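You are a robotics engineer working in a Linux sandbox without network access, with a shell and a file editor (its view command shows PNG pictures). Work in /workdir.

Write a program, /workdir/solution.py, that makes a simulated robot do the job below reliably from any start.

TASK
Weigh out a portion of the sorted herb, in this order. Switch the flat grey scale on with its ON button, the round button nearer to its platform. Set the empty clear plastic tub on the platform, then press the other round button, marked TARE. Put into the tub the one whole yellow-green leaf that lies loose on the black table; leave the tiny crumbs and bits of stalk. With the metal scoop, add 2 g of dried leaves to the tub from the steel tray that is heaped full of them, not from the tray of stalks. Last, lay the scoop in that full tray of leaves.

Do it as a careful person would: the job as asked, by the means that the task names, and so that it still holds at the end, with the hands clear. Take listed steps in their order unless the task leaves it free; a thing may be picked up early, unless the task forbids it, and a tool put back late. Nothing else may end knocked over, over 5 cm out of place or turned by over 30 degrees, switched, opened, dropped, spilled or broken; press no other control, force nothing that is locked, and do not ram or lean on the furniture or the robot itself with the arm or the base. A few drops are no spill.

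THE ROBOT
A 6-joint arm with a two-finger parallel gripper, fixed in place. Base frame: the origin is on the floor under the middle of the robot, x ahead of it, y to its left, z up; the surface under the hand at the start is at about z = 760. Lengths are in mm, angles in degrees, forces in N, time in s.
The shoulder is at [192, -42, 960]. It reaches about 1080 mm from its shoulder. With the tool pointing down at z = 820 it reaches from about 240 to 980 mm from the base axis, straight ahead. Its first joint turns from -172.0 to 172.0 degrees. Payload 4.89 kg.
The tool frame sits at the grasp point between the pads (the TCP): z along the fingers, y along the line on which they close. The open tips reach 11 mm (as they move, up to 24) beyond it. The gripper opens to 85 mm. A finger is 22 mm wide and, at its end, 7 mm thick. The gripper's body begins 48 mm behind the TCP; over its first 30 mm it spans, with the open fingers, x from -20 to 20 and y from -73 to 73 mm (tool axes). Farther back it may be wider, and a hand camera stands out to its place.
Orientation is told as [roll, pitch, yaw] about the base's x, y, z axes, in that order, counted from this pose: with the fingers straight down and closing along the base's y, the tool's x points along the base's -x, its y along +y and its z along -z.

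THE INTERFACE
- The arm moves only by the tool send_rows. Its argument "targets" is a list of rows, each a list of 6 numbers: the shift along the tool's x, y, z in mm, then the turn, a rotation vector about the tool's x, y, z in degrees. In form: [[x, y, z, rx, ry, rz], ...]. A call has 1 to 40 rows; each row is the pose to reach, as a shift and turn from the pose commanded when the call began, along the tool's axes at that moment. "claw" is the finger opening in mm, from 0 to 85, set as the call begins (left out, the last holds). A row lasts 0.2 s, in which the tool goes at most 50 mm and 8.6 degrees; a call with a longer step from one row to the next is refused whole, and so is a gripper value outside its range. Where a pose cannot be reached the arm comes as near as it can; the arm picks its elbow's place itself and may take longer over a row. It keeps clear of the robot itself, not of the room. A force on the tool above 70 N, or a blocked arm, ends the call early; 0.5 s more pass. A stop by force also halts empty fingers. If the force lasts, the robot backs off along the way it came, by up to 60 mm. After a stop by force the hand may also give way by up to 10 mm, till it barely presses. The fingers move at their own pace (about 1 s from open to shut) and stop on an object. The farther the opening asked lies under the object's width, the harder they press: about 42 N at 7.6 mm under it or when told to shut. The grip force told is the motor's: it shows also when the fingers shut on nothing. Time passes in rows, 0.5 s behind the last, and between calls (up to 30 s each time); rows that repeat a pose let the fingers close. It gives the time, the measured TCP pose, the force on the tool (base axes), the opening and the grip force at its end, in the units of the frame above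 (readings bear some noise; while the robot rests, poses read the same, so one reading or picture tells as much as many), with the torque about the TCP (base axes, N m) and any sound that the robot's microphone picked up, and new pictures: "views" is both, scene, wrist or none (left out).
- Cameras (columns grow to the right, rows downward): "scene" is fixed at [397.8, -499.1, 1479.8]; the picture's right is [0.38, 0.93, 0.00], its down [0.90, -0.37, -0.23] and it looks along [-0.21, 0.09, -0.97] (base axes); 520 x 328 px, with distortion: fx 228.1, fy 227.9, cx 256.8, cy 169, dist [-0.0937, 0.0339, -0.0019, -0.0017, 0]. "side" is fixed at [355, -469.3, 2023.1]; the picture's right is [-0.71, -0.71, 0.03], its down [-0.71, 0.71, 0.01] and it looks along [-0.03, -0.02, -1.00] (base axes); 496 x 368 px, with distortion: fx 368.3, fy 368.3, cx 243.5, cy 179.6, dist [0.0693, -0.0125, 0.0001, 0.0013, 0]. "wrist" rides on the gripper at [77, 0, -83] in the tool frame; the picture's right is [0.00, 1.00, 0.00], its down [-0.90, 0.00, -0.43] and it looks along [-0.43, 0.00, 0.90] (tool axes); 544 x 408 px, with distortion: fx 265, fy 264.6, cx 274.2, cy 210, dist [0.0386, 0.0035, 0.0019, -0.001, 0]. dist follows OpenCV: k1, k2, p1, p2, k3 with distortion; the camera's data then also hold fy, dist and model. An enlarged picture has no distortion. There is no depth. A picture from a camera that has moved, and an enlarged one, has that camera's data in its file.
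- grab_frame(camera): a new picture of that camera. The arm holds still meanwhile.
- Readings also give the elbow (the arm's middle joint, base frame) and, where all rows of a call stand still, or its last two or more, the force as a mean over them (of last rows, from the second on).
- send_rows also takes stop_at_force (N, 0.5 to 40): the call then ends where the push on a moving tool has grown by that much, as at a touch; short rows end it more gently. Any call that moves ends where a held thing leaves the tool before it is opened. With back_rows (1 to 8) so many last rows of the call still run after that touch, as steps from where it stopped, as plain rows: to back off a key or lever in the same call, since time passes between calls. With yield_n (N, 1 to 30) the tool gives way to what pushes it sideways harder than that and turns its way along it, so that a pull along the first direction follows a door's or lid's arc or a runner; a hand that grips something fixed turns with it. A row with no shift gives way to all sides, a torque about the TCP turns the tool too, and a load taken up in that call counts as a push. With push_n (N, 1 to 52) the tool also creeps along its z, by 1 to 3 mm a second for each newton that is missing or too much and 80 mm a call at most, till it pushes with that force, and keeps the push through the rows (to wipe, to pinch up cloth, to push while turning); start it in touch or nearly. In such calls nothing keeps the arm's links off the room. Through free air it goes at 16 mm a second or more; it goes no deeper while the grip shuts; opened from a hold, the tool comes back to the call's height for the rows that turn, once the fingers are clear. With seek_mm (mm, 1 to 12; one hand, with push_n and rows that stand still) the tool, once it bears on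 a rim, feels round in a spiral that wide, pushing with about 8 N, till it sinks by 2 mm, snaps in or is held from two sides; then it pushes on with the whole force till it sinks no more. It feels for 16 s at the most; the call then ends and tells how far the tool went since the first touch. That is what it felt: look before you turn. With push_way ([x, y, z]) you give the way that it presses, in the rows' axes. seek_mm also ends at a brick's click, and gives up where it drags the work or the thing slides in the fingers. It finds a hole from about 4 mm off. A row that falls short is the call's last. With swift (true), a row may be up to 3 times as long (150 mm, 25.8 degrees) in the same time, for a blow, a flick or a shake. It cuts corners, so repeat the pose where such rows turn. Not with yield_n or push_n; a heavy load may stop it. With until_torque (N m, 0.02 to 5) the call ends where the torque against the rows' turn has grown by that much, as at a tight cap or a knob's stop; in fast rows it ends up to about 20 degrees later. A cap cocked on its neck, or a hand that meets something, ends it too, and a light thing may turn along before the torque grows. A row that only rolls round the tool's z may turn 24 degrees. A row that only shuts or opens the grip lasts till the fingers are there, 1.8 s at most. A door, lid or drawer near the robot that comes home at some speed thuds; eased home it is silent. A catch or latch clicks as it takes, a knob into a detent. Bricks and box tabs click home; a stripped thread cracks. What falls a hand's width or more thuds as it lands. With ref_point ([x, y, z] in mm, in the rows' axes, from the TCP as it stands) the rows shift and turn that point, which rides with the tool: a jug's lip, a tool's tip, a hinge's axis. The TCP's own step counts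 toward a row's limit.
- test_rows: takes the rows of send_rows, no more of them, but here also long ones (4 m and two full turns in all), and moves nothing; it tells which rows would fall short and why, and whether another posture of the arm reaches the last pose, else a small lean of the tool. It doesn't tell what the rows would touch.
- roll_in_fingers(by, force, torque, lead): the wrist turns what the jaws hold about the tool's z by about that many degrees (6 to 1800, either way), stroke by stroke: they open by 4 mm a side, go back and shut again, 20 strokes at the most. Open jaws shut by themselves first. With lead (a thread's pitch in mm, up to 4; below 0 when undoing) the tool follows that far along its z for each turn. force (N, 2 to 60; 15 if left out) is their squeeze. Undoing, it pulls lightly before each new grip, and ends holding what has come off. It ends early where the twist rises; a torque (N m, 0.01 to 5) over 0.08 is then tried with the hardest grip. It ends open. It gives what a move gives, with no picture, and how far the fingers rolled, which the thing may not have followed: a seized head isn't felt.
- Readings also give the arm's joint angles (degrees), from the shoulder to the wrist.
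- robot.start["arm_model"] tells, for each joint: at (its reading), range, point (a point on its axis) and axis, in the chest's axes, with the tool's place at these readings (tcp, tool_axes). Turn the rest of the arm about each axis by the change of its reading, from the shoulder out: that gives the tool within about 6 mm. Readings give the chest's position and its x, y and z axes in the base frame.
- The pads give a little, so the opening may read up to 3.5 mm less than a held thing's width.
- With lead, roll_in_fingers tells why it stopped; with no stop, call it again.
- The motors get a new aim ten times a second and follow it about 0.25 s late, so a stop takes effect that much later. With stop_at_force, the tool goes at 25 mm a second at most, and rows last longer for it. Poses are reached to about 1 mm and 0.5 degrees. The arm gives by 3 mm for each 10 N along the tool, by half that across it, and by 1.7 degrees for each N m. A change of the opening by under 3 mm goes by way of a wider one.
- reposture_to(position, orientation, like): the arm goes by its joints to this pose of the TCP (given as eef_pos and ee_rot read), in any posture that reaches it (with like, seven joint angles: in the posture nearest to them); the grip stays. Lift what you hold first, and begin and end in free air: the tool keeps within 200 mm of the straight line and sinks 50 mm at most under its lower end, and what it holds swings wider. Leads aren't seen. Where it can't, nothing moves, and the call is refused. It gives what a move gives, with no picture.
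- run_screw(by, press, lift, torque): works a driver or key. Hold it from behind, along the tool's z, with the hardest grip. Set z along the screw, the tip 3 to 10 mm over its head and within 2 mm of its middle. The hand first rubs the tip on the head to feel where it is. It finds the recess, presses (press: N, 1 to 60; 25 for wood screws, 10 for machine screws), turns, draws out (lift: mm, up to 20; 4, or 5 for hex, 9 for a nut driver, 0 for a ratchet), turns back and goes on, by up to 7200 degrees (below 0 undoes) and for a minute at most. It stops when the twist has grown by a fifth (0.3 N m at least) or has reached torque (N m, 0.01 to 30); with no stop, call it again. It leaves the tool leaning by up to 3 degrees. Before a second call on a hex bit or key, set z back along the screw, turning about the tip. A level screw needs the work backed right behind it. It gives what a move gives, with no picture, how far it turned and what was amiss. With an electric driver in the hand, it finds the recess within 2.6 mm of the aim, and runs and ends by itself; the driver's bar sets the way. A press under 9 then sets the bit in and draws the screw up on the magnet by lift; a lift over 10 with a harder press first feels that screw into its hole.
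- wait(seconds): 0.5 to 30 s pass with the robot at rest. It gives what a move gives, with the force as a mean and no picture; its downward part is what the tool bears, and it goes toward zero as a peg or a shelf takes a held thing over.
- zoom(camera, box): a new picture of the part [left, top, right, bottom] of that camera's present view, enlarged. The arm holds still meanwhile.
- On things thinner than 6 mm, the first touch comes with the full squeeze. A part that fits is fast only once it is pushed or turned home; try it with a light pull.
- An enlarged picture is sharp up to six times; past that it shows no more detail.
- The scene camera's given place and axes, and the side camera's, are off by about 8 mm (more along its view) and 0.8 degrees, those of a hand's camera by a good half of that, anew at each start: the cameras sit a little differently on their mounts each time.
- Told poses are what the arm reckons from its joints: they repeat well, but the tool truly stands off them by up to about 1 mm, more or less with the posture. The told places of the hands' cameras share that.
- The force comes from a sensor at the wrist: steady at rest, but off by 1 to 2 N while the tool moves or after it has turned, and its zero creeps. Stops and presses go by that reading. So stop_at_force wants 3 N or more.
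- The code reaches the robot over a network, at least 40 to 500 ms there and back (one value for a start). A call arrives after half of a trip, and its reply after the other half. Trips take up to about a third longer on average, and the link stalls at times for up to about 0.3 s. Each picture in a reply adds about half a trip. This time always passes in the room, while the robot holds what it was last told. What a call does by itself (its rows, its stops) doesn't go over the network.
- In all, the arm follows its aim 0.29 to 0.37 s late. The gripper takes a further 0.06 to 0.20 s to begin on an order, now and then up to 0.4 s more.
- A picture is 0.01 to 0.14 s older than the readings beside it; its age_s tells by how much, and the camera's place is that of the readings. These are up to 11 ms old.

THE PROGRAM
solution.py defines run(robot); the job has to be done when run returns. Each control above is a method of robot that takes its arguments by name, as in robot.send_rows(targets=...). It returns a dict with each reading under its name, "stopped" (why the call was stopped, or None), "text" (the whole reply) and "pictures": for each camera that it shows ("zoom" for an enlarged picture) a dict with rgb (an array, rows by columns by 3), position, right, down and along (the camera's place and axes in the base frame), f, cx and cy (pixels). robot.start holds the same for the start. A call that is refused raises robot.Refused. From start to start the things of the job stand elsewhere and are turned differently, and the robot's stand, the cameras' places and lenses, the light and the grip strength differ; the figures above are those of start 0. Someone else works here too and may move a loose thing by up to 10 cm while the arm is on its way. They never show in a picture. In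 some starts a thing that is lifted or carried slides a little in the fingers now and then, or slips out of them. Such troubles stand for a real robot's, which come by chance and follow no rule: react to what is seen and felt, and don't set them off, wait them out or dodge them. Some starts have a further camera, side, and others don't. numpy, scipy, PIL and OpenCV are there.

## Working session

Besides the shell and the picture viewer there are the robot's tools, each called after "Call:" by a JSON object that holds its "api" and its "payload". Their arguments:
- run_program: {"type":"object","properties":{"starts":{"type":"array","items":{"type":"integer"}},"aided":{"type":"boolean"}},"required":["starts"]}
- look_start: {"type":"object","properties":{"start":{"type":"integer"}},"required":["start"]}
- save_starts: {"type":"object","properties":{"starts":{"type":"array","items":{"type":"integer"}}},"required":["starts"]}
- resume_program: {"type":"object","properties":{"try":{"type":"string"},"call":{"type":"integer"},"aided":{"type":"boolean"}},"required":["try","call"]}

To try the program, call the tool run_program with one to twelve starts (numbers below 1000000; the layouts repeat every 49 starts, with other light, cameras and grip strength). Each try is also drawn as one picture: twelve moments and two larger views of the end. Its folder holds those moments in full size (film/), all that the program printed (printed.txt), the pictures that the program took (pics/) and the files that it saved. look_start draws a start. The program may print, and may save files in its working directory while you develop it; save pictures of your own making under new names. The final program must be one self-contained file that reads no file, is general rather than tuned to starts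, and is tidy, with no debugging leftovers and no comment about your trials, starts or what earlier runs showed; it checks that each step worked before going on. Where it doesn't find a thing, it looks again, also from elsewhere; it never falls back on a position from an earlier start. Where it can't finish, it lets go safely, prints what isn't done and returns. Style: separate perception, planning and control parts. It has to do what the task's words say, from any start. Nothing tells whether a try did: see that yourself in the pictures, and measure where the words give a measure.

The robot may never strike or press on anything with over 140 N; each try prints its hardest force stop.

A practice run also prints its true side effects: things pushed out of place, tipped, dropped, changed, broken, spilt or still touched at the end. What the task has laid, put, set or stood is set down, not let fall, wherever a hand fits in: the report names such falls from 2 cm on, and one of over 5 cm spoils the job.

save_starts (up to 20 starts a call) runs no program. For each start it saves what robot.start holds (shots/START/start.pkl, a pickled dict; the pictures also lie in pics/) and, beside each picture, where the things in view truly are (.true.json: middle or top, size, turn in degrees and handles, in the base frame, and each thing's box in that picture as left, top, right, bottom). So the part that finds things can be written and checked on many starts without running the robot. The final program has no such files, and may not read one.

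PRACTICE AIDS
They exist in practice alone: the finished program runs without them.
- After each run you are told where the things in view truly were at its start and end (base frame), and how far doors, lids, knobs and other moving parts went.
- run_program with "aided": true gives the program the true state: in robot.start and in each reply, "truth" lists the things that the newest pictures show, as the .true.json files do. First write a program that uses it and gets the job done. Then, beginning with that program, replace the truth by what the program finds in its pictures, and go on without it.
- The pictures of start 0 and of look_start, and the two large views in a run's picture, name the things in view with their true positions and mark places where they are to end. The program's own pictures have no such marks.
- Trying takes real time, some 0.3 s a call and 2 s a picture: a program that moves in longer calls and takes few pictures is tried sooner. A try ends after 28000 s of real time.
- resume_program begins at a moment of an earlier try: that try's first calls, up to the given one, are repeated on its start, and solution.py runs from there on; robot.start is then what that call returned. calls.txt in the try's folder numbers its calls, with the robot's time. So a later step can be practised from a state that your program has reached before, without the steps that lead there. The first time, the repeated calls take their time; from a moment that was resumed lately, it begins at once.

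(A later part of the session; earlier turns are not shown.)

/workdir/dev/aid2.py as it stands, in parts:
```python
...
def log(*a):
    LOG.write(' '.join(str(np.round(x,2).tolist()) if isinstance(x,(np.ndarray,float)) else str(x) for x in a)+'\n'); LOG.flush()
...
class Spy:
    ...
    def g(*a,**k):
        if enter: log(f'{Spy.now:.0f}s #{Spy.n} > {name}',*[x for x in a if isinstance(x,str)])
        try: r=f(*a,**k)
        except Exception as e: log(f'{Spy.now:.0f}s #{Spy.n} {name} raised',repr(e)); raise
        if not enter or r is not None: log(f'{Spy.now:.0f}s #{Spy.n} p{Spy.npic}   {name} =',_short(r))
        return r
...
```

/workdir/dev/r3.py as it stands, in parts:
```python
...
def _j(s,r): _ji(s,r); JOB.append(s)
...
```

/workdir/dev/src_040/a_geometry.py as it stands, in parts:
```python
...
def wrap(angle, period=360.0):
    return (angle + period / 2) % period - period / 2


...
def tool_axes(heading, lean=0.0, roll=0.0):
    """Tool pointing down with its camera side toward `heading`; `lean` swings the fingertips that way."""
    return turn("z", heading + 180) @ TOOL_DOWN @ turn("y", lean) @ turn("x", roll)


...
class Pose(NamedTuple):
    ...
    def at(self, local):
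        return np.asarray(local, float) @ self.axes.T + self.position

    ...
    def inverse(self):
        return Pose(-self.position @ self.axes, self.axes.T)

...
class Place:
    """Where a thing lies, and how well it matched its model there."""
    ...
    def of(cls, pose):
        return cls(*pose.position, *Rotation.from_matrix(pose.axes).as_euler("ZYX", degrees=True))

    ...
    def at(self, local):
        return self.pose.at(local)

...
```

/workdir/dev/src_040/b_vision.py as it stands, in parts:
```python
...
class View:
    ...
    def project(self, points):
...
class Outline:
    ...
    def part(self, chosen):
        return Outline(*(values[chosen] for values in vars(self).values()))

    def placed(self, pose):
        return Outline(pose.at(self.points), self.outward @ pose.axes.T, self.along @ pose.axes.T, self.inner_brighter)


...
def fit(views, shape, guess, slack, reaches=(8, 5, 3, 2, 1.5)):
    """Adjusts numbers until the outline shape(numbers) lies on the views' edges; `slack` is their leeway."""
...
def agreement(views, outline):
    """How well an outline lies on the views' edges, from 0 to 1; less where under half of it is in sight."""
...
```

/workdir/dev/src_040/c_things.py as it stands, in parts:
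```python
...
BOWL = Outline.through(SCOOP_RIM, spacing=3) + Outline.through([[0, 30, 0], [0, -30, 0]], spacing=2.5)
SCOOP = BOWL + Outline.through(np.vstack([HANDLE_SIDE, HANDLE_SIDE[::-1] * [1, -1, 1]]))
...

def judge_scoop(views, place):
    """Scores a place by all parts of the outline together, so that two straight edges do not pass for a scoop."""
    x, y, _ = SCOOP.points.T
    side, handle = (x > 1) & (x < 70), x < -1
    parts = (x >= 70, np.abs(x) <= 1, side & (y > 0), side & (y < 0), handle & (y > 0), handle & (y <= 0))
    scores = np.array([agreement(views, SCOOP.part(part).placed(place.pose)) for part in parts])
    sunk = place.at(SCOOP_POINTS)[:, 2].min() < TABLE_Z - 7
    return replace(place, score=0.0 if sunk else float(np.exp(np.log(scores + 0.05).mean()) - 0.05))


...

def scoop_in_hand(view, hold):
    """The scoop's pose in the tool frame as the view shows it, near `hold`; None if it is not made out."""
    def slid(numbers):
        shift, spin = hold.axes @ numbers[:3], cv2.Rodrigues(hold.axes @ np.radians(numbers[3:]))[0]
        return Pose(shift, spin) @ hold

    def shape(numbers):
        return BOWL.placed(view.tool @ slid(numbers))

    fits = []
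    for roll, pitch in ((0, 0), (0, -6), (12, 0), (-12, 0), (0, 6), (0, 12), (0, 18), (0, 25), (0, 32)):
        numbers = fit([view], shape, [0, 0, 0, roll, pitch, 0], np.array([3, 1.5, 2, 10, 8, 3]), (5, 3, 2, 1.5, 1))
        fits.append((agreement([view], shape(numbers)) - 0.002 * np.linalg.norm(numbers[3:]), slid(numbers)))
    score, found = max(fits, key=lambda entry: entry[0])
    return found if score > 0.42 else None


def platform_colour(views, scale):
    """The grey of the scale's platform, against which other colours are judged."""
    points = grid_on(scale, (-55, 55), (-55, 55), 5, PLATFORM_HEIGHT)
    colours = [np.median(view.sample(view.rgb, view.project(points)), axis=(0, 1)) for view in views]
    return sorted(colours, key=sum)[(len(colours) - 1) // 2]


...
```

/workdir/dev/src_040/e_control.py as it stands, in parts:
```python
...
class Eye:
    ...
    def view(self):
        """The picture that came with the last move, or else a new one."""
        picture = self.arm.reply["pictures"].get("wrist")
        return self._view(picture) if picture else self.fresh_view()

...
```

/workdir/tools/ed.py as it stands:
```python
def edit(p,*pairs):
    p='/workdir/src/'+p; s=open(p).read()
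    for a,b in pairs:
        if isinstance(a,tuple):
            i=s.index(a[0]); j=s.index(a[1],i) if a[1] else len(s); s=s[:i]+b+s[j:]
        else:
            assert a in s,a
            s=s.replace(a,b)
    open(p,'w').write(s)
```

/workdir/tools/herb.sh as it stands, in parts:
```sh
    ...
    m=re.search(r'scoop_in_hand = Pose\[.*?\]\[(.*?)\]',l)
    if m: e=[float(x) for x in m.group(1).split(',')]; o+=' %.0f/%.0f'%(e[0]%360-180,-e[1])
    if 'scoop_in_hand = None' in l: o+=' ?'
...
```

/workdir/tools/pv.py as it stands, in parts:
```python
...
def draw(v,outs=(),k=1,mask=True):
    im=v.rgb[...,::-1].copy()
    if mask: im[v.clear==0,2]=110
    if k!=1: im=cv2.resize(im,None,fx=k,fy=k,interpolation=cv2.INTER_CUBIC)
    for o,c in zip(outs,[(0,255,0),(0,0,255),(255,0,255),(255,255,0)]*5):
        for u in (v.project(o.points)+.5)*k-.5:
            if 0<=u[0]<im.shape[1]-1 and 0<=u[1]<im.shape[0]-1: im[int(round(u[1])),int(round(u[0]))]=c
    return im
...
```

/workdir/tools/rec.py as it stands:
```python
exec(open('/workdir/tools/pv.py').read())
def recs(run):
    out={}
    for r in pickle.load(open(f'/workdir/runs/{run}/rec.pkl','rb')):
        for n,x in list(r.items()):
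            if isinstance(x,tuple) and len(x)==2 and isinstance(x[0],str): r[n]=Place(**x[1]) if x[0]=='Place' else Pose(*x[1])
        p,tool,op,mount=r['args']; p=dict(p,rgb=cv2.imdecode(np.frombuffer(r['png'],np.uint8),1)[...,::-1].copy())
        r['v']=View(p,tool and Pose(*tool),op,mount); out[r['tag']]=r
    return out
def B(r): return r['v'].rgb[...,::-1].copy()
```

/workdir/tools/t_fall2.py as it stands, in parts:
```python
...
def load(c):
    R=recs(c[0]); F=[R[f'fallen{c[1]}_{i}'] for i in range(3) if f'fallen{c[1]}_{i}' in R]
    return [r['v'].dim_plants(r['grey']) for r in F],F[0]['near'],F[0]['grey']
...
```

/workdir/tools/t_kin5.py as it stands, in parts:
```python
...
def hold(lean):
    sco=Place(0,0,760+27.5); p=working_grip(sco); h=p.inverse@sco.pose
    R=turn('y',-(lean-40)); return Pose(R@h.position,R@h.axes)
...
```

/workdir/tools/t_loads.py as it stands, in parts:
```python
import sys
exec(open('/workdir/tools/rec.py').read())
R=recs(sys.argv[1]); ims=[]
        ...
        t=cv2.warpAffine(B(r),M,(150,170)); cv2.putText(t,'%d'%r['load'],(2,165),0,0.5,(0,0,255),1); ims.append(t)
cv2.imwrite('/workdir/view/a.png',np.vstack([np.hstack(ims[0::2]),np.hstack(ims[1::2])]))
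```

```bash
cd /workdir && python3 - <<'E'
exec(open('/workdir/tools/rec.py').read())
rows=[]
for run in ('040_start21','040_start35','040_start26','040_start9'):
    R=recs(run); ims=[]
    for k,r in R.items():
        if (k.startswith('load') and k.endswith('_0')) or k.startswith('hover'):
            u=r['v'].project((r['v'].tool@r['hold']).at([65,0,-15])); M=np.array([[.6,0,60-.6*u[0]],[0,.6,75-.6*u[1]]])
            t=cv2.warpAffine(B(r),M,(120,140)); cv2.putText(t,'%d'%r['load'] if 'load' in r else '=%s'%r['shown'],(2,135),0,0.5,(0,0,255),2); ims.append(t)
    ims=ims[:16]+[ims[0]*0]*(16-len(ims)); rows.append(np.hstack(ims))
top=np.vstack(rows)
P='/workdir/runs/040_start26/pics/'
bot=np.hstack([cv2.resize(cv2.imread(P+n),(480,360)) for n in ('235_zoom.png','239_zoom.png','242_zoom.png','260_wrist.png')])
cv2.imwrite('/workdir/view/a.png',np.vstack([top,bot]))
E
grep -m3 -A0 "stop: stopped in row 4" runs/040_start26/log.txt | cut -c90-; sed -n 150,156p runs/040_start26/log.txt | cut -c1-200
```

```text
manded pos [488.8, -685.0, 817.6] [-0.3, -1.0, 0.8]

manded pos [490.1, -686.4, 817.0] [-0.2, -0.7, 0.6]

manded pos [490.1, -686.0, 817.4] [0.1, -1.0, 0.6]
431s #186 p79   scoop_in_hand = Pose[-5.8, 2.3, 1.6][-168.2, -23.3, -1.2]
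431s #186 p79   load_area = 1220.45
431s #186 p79   load_scoop = 1220.45
431s #186 > pour
   stop: stopped in row 9: the held thing left the tool; the commanded pose is now the measured one [497.4, -583.8, 883.4] [-2.4, -1.8, -0.8]
MISHAP what the fingers held slipped out of them
434s #187 pour raised Mishap('what the fingers held slipped out of them')
```

View /workdir/view/a.png

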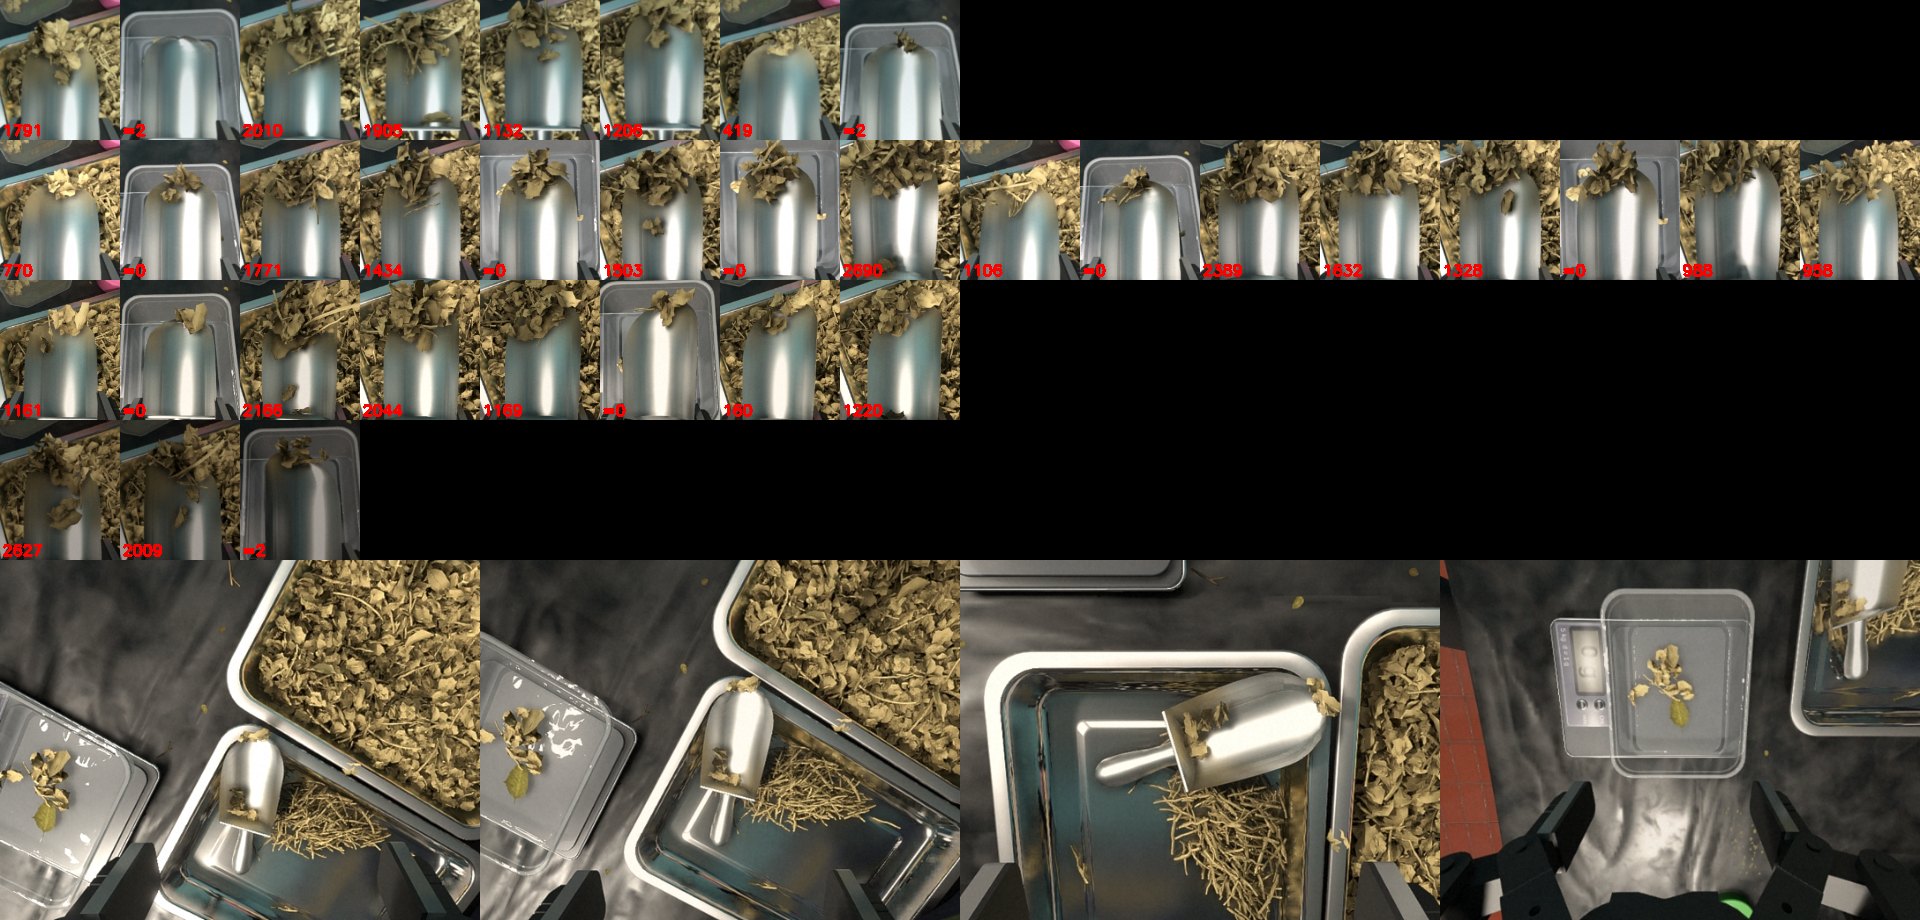

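```bash
cd /workdir && ls runs/040_start21/pics | grep -v "png" | sed 's/^[0-9]*_//' | sort | uniq -c; python3 -c "
import json;print(list(json.load(open('runs/040_start21/pics/004_wrist.json')).keys()))" 2>/dev/null; cat tools/holds.py | head -20; nproc; python3 - <<'E'
exec(open('/workdir/tools/rec.py').read())
rows=[]
for run,n in (('040_start21',6),('040_start35',6)):
    R=recs(run); ims=[]
    for k,r in R.items():
        if (k.startswith('load') and k.endswith('_1')) or k.startswith('hover'):
            v=r['v']; im=draw(v,[SCOOP.placed(v.tool@r['hold'])],k=1.5,mask=False)[40:612,258:558].copy()
            e=Rotation.from_matrix(r['hold'].axes).as_euler('xyz',degrees=True); cv2.putText(im,'%.0f/%.0f'%(wrap(e[0]-180),-e[1]),(2,25),0,0.8,(0,0,255),2); ims.append(im)
    rows.append(np.hstack(ims[:n]))
cv2.imwrite('/workdir/view/a.png',np.vstack(rows))
E
```

```text
      1 scene.json
      1 side.json
     80 wrist.json
     17 zoom.json
['position', 'right', 'down', 'along', 'f', 'cx', 'cy', 'fy', 'dist', 'model', 'age_s']
import glob,re,sys
for d in sorted(glob.glob('/workdir/runs/*/log.txt')):
    run=d.split('/')[3]
    if not any(run.startswith(p) for p in sys.argv[1:]): continue
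    t=0; what=None; held=None; out=[]; inj=False
    for l in open(d):
        m=re.match(r'(\d+)s ',l)
        if m: t=int(m.group(1))
        m=re.search(r'> close_in (\w+)',l)
        if m: what=m.group(1); armed=True
        m=re.search(r'grip = ([\d.]+)',l)
        if m and what:
            w=float(m.group(1))
            if held is None and armed and not (what=='scoop' and 23<w<25): held=(t,w); armed=False; lost=False
            elif held:
                out.append(f"{what[0]}{held[1]:.0f}:{t-held[0]-2}{'!' if lost else ''}{'i' if inj else ''}"); held=None; inj=False
        if 'left the tool' in l or 'slipped' in l: lost=True
        if 'INJECT' in l: inj=True
    print(run,*out)
2
```

View /workdir/view/a.png

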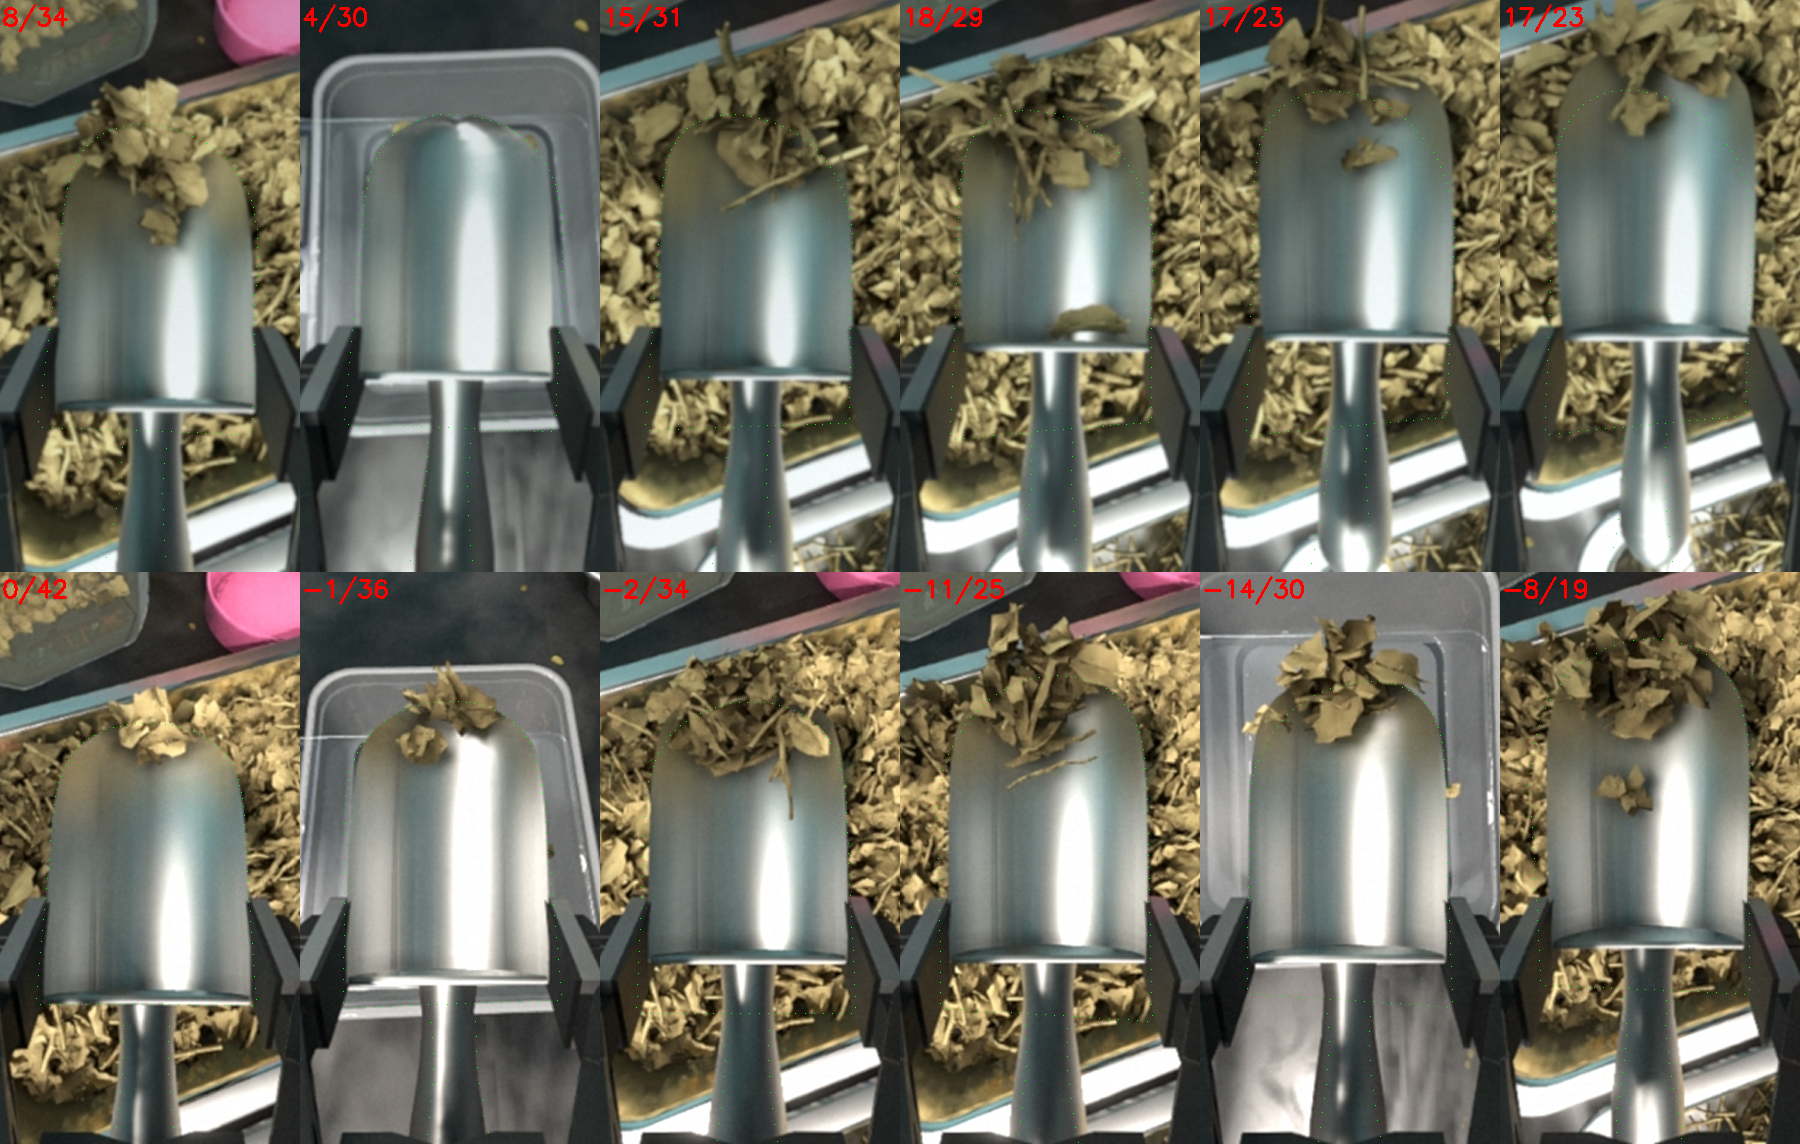

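```bash
cd /workdir && python3 - <<'E'
exec(open('/workdir/tools/ed.py').read())
edit('c_things.py',
(("def scoop_in_hand(view, hold):","def platform_colour"),'''def scoop_in_hand(view, hold):
    """The scoop's pose in the tool frame as the view shows it, near `hold`; None if it is not made out."""
    def slid(numbers):
        shift, spin = hold.axes @ numbers[:3], cv2.Rodrigues(hold.axes @ np.radians(numbers[3:]))[0]
        return Pose(shift, spin) @ hold

    def shape(numbers):
        return SCOOP.placed(view.tool @ slid(numbers))

    fits = []
    for ahead, down, pitch in product((-4, 0, 5, 10, 16, 23), (0, 5), (0, -9, 9)):
        numbers = fit([view], shape, [ahead, 0, -down, 0, pitch, 0], np.array([4, 1.5, 3, 8, 6, 3]), (4, 2.5, 1.5, 1))
        score = judge_scoop([view], Place.of(view.tool @ slid(numbers)), least=0.15).score
        fits.append((score - 0.001 * np.linalg.norm(numbers), slid(numbers)))
    score, found = max(fits, key=lambda entry: entry[0])
    return found if score > 0.35 else None


'''),
("def judge_scoop(views, place):","def judge_scoop(views, place, least=0.05):"),
("float(np.exp(np.log(scores + 0.05).mean()) - 0.05))","float(np.exp(np.log(scores + least).mean()) - least))"))
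E
cat > tools/t_hand.py <<'E'
import sys
exec(open('/workdir/tools/rec.py').read())
rows=[]; _j=judge_scoop; SC=[]
def judge_scoop(*a,**k):
    p=_j(*a,**k); SC.append(p.score); return p
for run in sys.argv[1:]:
    R=recs(run); ims=[]; o=''; hold=None; last=None
    for k,r in R.items():
        if (k.startswith('load') and k.endswith('_1')) or k.startswith('hover'):
            e0=Rotation.from_matrix(r['hold'].axes).as_euler('xyz',degrees=True)
            if hold is None or (-e0[1]>38 and last<33): hold=r['hold']; o+=' |'
            last=-e0[1]; v=r['v']; SC.clear(); t=time.time(); h=scoop_in_hand(v,hold); t=time.time()-t; hold=h or hold
            e=Rotation.from_matrix(hold.axes).as_euler('xyz',degrees=True); g=hold.inverse.position
            txt='%s%.0f/%.0f x%.0f z%.0f'%(k[0] if h else '?',wrap(e[0]-180),-e[1],g[0],g[2]); o+=' '+txt+' (%.0f),'%(100*max(SC))
            im=cv2.resize(B(r),None,fx=1.0,fy=1.0)
            for u in v.project(SCOOP.placed(v.tool@hold).points): cv2.circle(im,(int(round(u[0])),int(round(u[1]))),1,(0,255,0),-1)
            im=im[30:408,182:362].copy(); cv2.putText(im,txt,(2,15),0,0.5,(0,0,255),2); ims.append(im)
    print(run,o,'%.1fs'%t); ims=ims[:10]+[ims[0]*0]*(10-len(ims)); rows.append(np.hstack(ims))
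cv2.imwrite('/workdir/view/a.png',np.vstack(rows[:3]))
E
python3 tools/t_hand.py 040_start21 040_start35 040_start26 040_start0 040_start9 040_start12 040_start18 040_start29
```

```text
040_start21  | l9/41 x2 z3 (62), h2/42 x-5 z3 (66), l6/42 x-5 z1 (63), l10/33 x-12 z6 (63), l8/32 x-15 z6 (67), l3/30 x-15 z6 (64), | l-2/42 x7 z2 (64), h-3/42 x10 z-0 (57), 0.3s
040_start35  | l-1/42 x10 z0 (68), h0/42 x3 z-1 (62), l-3/35 x-1 z3 (77), l1/35 x-1 z2 (75), h0/35 x-1 z2 (72), l2/27 x-4 z5 (73), h-0/34 x-13 z0 (68), l1/25 x-11 z-2 (68), | l-0/44 x9 z-1 (70), h-1/38 x9 z-1 (66), l-0/30 x-2 z1 (70), l1/30 x-3 z3 (70), l2/23 x-0 z7 (70), h1/25 x-1 z6 (69), l-1/19 x-2 z5 (71), l-0/28 x2 z6 (67), h-0/37 x-7 z2 (67), l1/31 x-5 z4 (70), l-1/30 x-12 z4 (70), 0.3s
040_start26  | l6/38 x2 z3 (68), h-2/40 x-3 z4 (65), l-5/29 x-3 z4 (62), l-6/18 x-2 z9 (63), l-10/16 x-0 z12 (62), h-12/19 x2 z13 (61), l-10/24 x-1 z10 (59), l-14/15 x-0 z10 (61), 0.2s
040_start0  | l-4/41 x11 z2 (68), h-3/40 x1 z1 (68), l-4/39 x3 z-0 (69), h-2/34 x5 z4 (70), l-2/34 x4 z5 (74), h-2/34 x3 z5 (70), 0.2s
040_start9  | l7/26 x6 z7 (67), l5/27 x7 z11 (60), h4/29 x8 z9 (66), 0.3s
040_start12  | l4/41 x7 z1 (61), h-0/44 x9 z-1 (55), l1/41 x7 z-0 (62), h-0/43 x10 z-0 (52), l-1/34 x11 z4 (61), h1/43 x10 z0 (55), l2/33 x11 z5 (64), l2/35 x12 z5 (64), l1/28 x15 z9 (62), h1/28 x18 z10 (58), 0.3s
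040_start18  | l-1/42 x10 z1 (71), h-2/44 x10 z-1 (61), l1/45 x9 z-1 (71), h-1/44 x10 z-1 (64), l-0/43 x9 z0 (70), h-1/44 x10 z-1 (62), 0.3s
040_start29  | l-4/38 x8 z2 (68), h-1/41 x-0 z1 (68), l0/39 x1 z-0 (70), h1/38 x1 z0 (70), 0.3s
```

View /workdir/view/a.png

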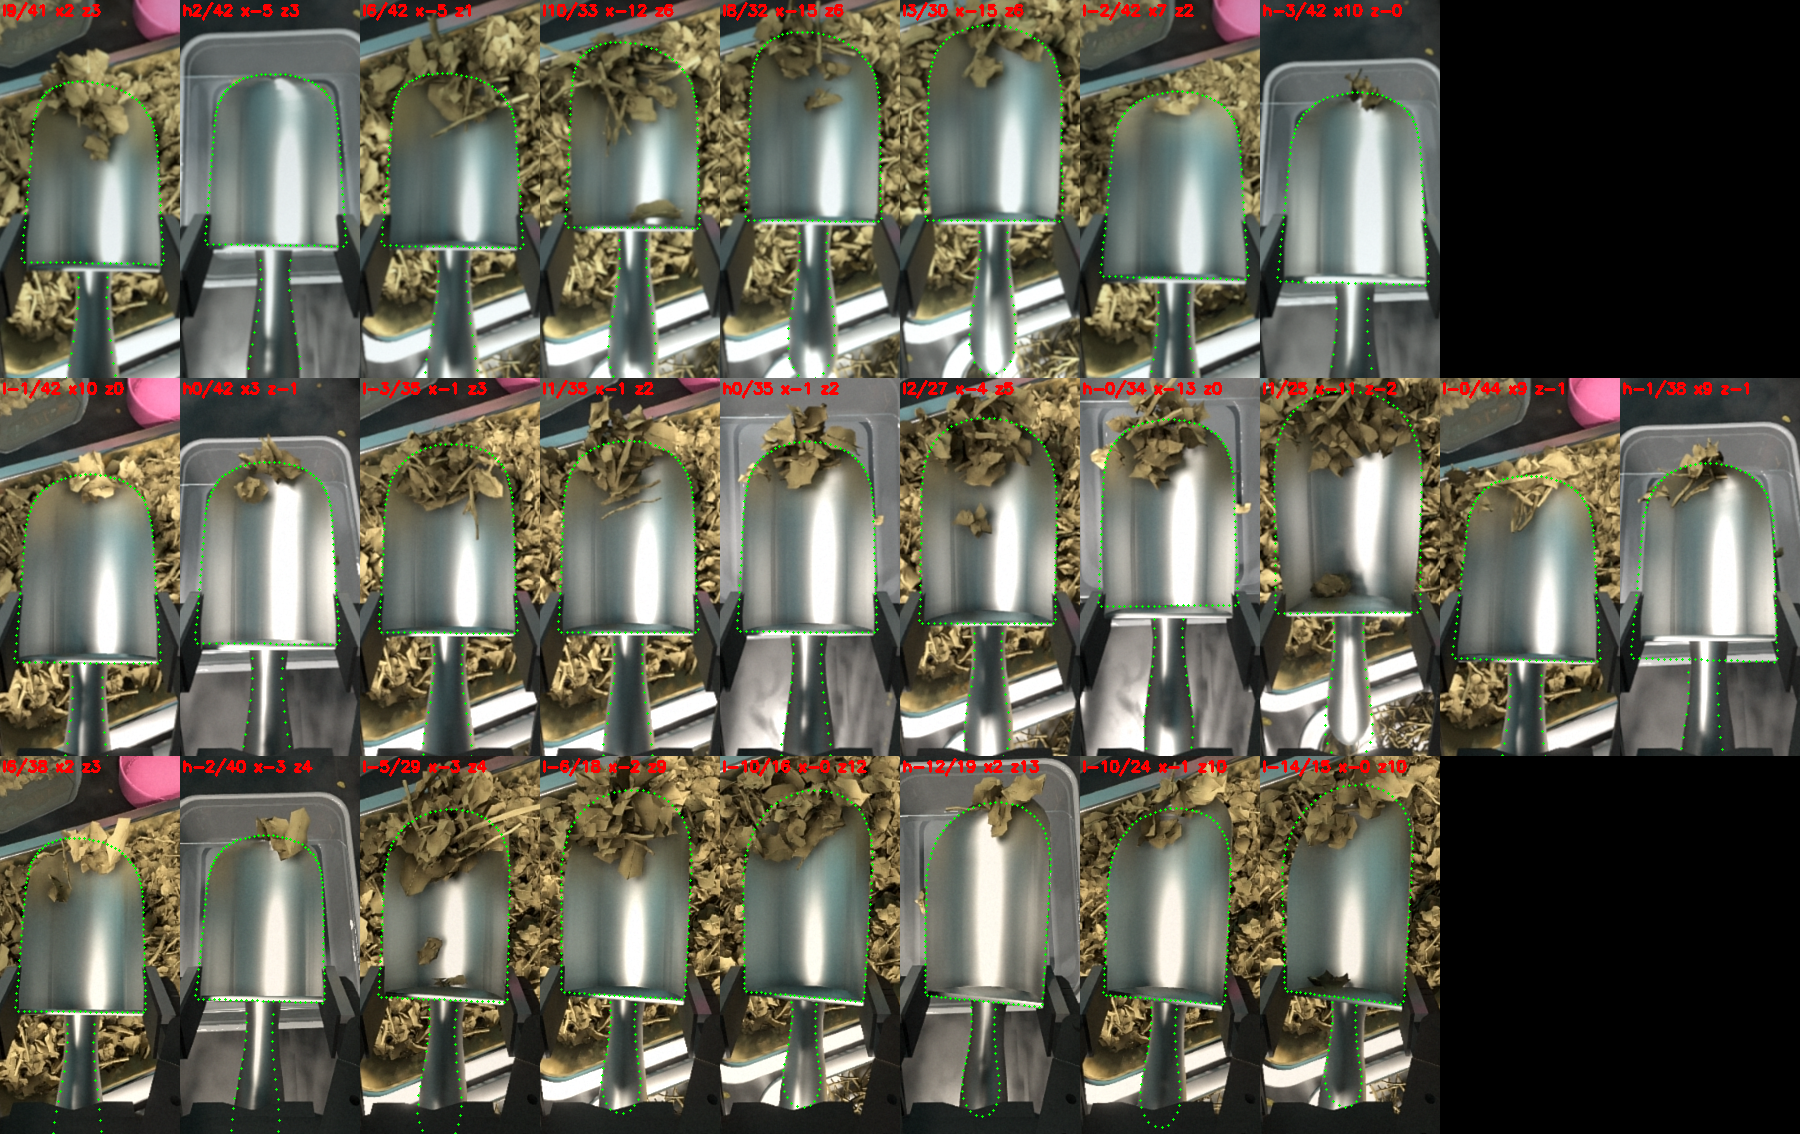

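```bash
cd /workdir && cat > tools/t_hand2.py <<'E'
import sys
exec(open('/workdir/tools/rec.py').read())
def judge(view,pose,O):
    x,y,_=O.points.T; side=(x>1)&(x<70); h=x<-1
    parts=[x>=70,np.abs(x)<=1,side&(y>0),side&(y<0)]+([h] if h.any() else [])
    s=np.array([agreement([view],O.part(p).placed(pose)) for p in parts]); return np.exp(np.log(s+.15).mean())-.15
def est(view,hold,O,starts,slack):
    def slid(n): return Pose(hold.axes@n[:3],cv2.Rodrigues(hold.axes@np.radians(n[3:]))[0])@hold
    out=[]
    for a,d,p in starts:
        n=fit([view],lambda n:O.placed(view.tool@slid(n)),[a,0,-d,0,p,0],np.array(slack),(4,2.5,1.5,1))
        out.append((judge(view,view.tool@slid(n),O),slid(n)))
    return max(out,key=lambda e:e[0])
def tx(s,h):
    e=Rotation.from_matrix(h.axes).as_euler('xyz',degrees=True); g=h.inverse.position
    return '%3.0f/%2.0f x%3.0f z%2.0f (%2.0f)'%(wrap(e[0]-180),-e[1],g[0],g[2],100*s)
H0=Pose(np.array([11.,0,-3]),tool_axes(0,42)).inverse
O=BOWL
for run in sys.argv[1:]:
    R=recs(run); print(run)
    for k,r in list(R.items()):
        if (k.startswith('load') and k.endswith('_1')) or k.startswith('hover'):
            v=r['v']; 
            a=est(v,H0,O,[(a,d,0) for a in range(-3,28,5) for d in (0,5)],[4,1.5,2,6,0.3,2])
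            b=est(v,H0,O,[(a,d,p) for a in range(-3,28,5) for d in (0,6) for p in (-10,-20)],[4,1.5,2,6,3,2])
            c=est(v,H0,SCOOP,[(a,d,0) for a in range(-3,28,5) for d in (0,5)],[4,1.5,2,6,0.3,2])
            d=est(v,H0,SCOOP,[(a,d,p) for a in range(-3,28,5) for d in (0,6) for p in (-10,-20)],[4,1.5,2,6,3,2])
            print(' ',k[0],tx(*a),'|',tx(*b),'||',tx(*c),'|',tx(*d))
E
python3 tools/t_hand2.py 040_start12 040_start15 040_start21 040_start26 040_start0 040_start9
```

```text
040_start12
  l   3/42 x 10 z 1 (69) |  -0/32 x 11 z 2 (61) ||   1/42 x 11 z 1 (63) |   0/32 x 11 z 2 (60)
  h  -1/42 x 10 z-0 (68) |   4/34 x 15 z 4 (58) ||  -1/42 x 10 z 0 (60) |   3/34 x 15 z 5 (56)
  l   2/42 x 10 z 2 (63) |   1/24 x 13 z 3 (64) ||   3/42 x 10 z 2 (56) |   0/25 x 13 z 3 (59)
  h   1/42 x  9 z 2 (64) |  -1/31 x  8 z-4 (59) ||   1/42 x 10 z 1 (56) |   1/22 x 11 z 3 (56)
  l   1/42 x 10 z 1 (69) |  -0/33 x 11 z 4 (65) ||   2/42 x 10 z 1 (60) |   0/32 x  9 z-2 (61)
  h  -1/42 x 10 z 0 (68) |   4/34 x 14 z 4 (61) ||  -1/42 x 10 z 0 (59) |  -0/23 x 11 z 2 (57)
  l   1/42 x 10 z 2 (71) |  -0/33 x  9 z-2 (64) ||   2/42 x 11 z 1 (62) |   1/33 x  9 z-2 (62)
  l   1/42 x 10 z 2 (72) |  -1/31 x  9 z-3 (66) ||   1/42 x 10 z 2 (63) |  -1/31 x  9 z-3 (62)
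  l   2/42 x 10 z 2 (72) |   0/25 x 13 z 4 (64) ||   1/42 x 10 z 2 (64) |  -1/25 x 13 z 3 (64)
  h   5/42 x 14 z 1 (65) |  -1/32 x  9 z-3 (60) ||   1/42 x 10 z 3 (54) |   1/22 x 12 z 3 (56)
040_start15
  l  -2/42 x 11 z 1 (67) |   1/31 x 10 z-4 (61) ||   0/42 x  9 z 1 (59) |  -1/32 x  9 z-4 (62)
  h  -2/42 x 13 z-1 (72) |  -1/23 x  9 z-3 (67) ||  -2/42 x 13 z-1 (64) |  -3/23 x  9 z-2 (65)
  l  -1/42 x 10 z 2 (71) |   2/32 x 11 z 3 (60) ||  -2/42 x 10 z 2 (68) |  -1/32 x  9 z-3 (60)
  h  -1/42 x 11 z 2 (75) |  -3/22 x  9 z-2 (63) ||   1/42 x 10 z 2 (64) |  -4/22 x  9 z-2 (61)
  l  -3/42 x 10 z 2 (58) |  -1/32 x  9 z-3 (60) ||  -2/42 x 10 z 2 (63) |   0/32 x 11 z 3 (64)
  h  -1/42 x 10 z 3 (72) |  -3/23 x 10 z-2 (66) ||  -1/42 x 10 z 3 (66) |  -3/23 x  9 z-2 (64)
040_start21
  l  -0/42 x  4 z 4 (63) |   0/23 x  6 z 5 (54) ||  -0/42 x  4 z 4 (65) |   1/32 x  4 z-1 (56)
  h   0/42 x -5 z 2 (70) |   6/32 x 12 z 3 (63) ||   1/42 x -4 z 3 (68) |   1/31 x -5 z-1 (60)
  l   4/42 x -5 z 2 (61) |   1/33 x -4 z 6 (51) ||   5/42 x -5 z 2 (61) |  -3/33 x -4 z 6 (54)
  l  -3/42 x-11 z 1 (53) |   1/32 x-10 z 7 (56) ||  -1/42 x-11 z 2 (55) |   1/31 x-12 z 9 (60)
  l  -4/42 x-15 z-5 (58) |   1/32 x-15 z 8 (68) ||  -3/42 x-15 z-5 (59) |   2/33 x-15 z 7 (68)
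  l   3/42 x-15 z-4 (44) |  -2/30 x-15 z 3 (63) ||   5/42 x-15 z-4 (46) |  -2/30 x-15 z 3 (60)
  l  -3/42 x  9 z 1 (63) |   1/22 x  9 z-2 (58) ||  -3/42 x  9 z 1 (62) |   1/22 x  9 z-3 (61)
  h  -3/42 x 10 z 1 (67) |   3/31 x 11 z 4 (56) ||  -3/42 x 10 z 1 (60) |   3/32 x 11 z 4 (54)
040_start26
  l  -3/42 x  3 z 1 (66) |  -1/33 x  4 z 4 (62) ||  -3/42 x  3 z 1 (63) |  -3/33 x  4 z 4 (61)
  h  -3/42 x -3 z-2 (76) |  -6/33 x  9 z-2 (71) ||  -2/42 x -3 z-2 (67) |  -6/34 x  9 z-2 (69)
  l   0/42 x -6 z-4 (58) |  -0/21 x -2 z10 (63) ||   3/42 x -5 z-4 (56) |   1/32 x -4 z 5 (60)
  l   2/42 x -5 z-5 (57) |  -5/22 x -4 z 4 (67) ||   2/42 x -5 z-5 (59) |  -1/31 x -4 z 5 (61)
  l   1/42 x -9 z-5 (54) |  -3/31 x -3 z 5 (65) ||   1/42 x -4 z-5 (56) |  -5/20 x -4 z 1 (63)
  h   2/42 x -1 z-4 (46) |  -2/30 x -3 z 6 (61) ||   1/42 x -9 z-4 (49) |  -0/31 x -4 z-1 (59)
  l   1/42 x -9 z-3 (54) |  -2/30 x -3 z 6 (66) ||   0/42 x -9 z-4 (57) |  -6/22 x -8 z 5 (60)
  l   3/42 x-10 z 1 (54) |   3/30 x -4 z 6 (61) ||   4/42 x -6 z-3 (54) |  -1/22 x -2 z 8 (59)
040_start0
  l   1/42 x 10 z 2 (71) |  -3/24 x 11 z 4 (68) ||   1/42 x 10 z 2 (69) |   2/32 x 11 z 3 (66)
  h  -3/42 x -0 z-0 (75) |  -4/32 x 11 z 4 (70) ||  -3/42 x  1 z-2 (71) |  -4/32 x 11 z 4 (65)
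  l  -2/42 x  4 z-0 (65) |   2/31 x  5 z 5 (71) ||  -2/42 x -1 z-3 (67) |   0/32 x  4 z-2 (68)
  h  -2/42 x -1 z-3 (74) |  -2/34 x  5 z 4 (82) ||   4/42 x  4 z-3 (72) |  -2/34 x  5 z 3 (77)
  l  -2/42 x -1 z-3 (64) |  -3/33 x  5 z 5 (75) ||  -3/42 x -1 z-3 (71) |  -3/33 x  5 z 5 (69)
  h  -3/42 x -1 z-3 (70) |  -3/34 x  5 z 4 (81) ||  -2/42 x -1 z-3 (70) |  -3/34 x  5 z 4 (74)
040_start9
  l  -1/42 x  4 z-2 (65) |   0/31 x  4 z 4 (62) ||  -1/42 x  4 z-0 (60) |   1/32 x  3 z-1 (60)
  l  -1/42 x  4 z-3 (62) |   0/23 x  2 z 7 (60) ||   5/42 x -0 z-3 (59) |   0/21 x  6 z 5 (56)
  h  -1/42 x  5 z-2 (64) |  -2/31 x  6 z 4 (68) ||  -0/42 x  5 z-3 (62) |  -2/31 x  6 z 4 (67)
```

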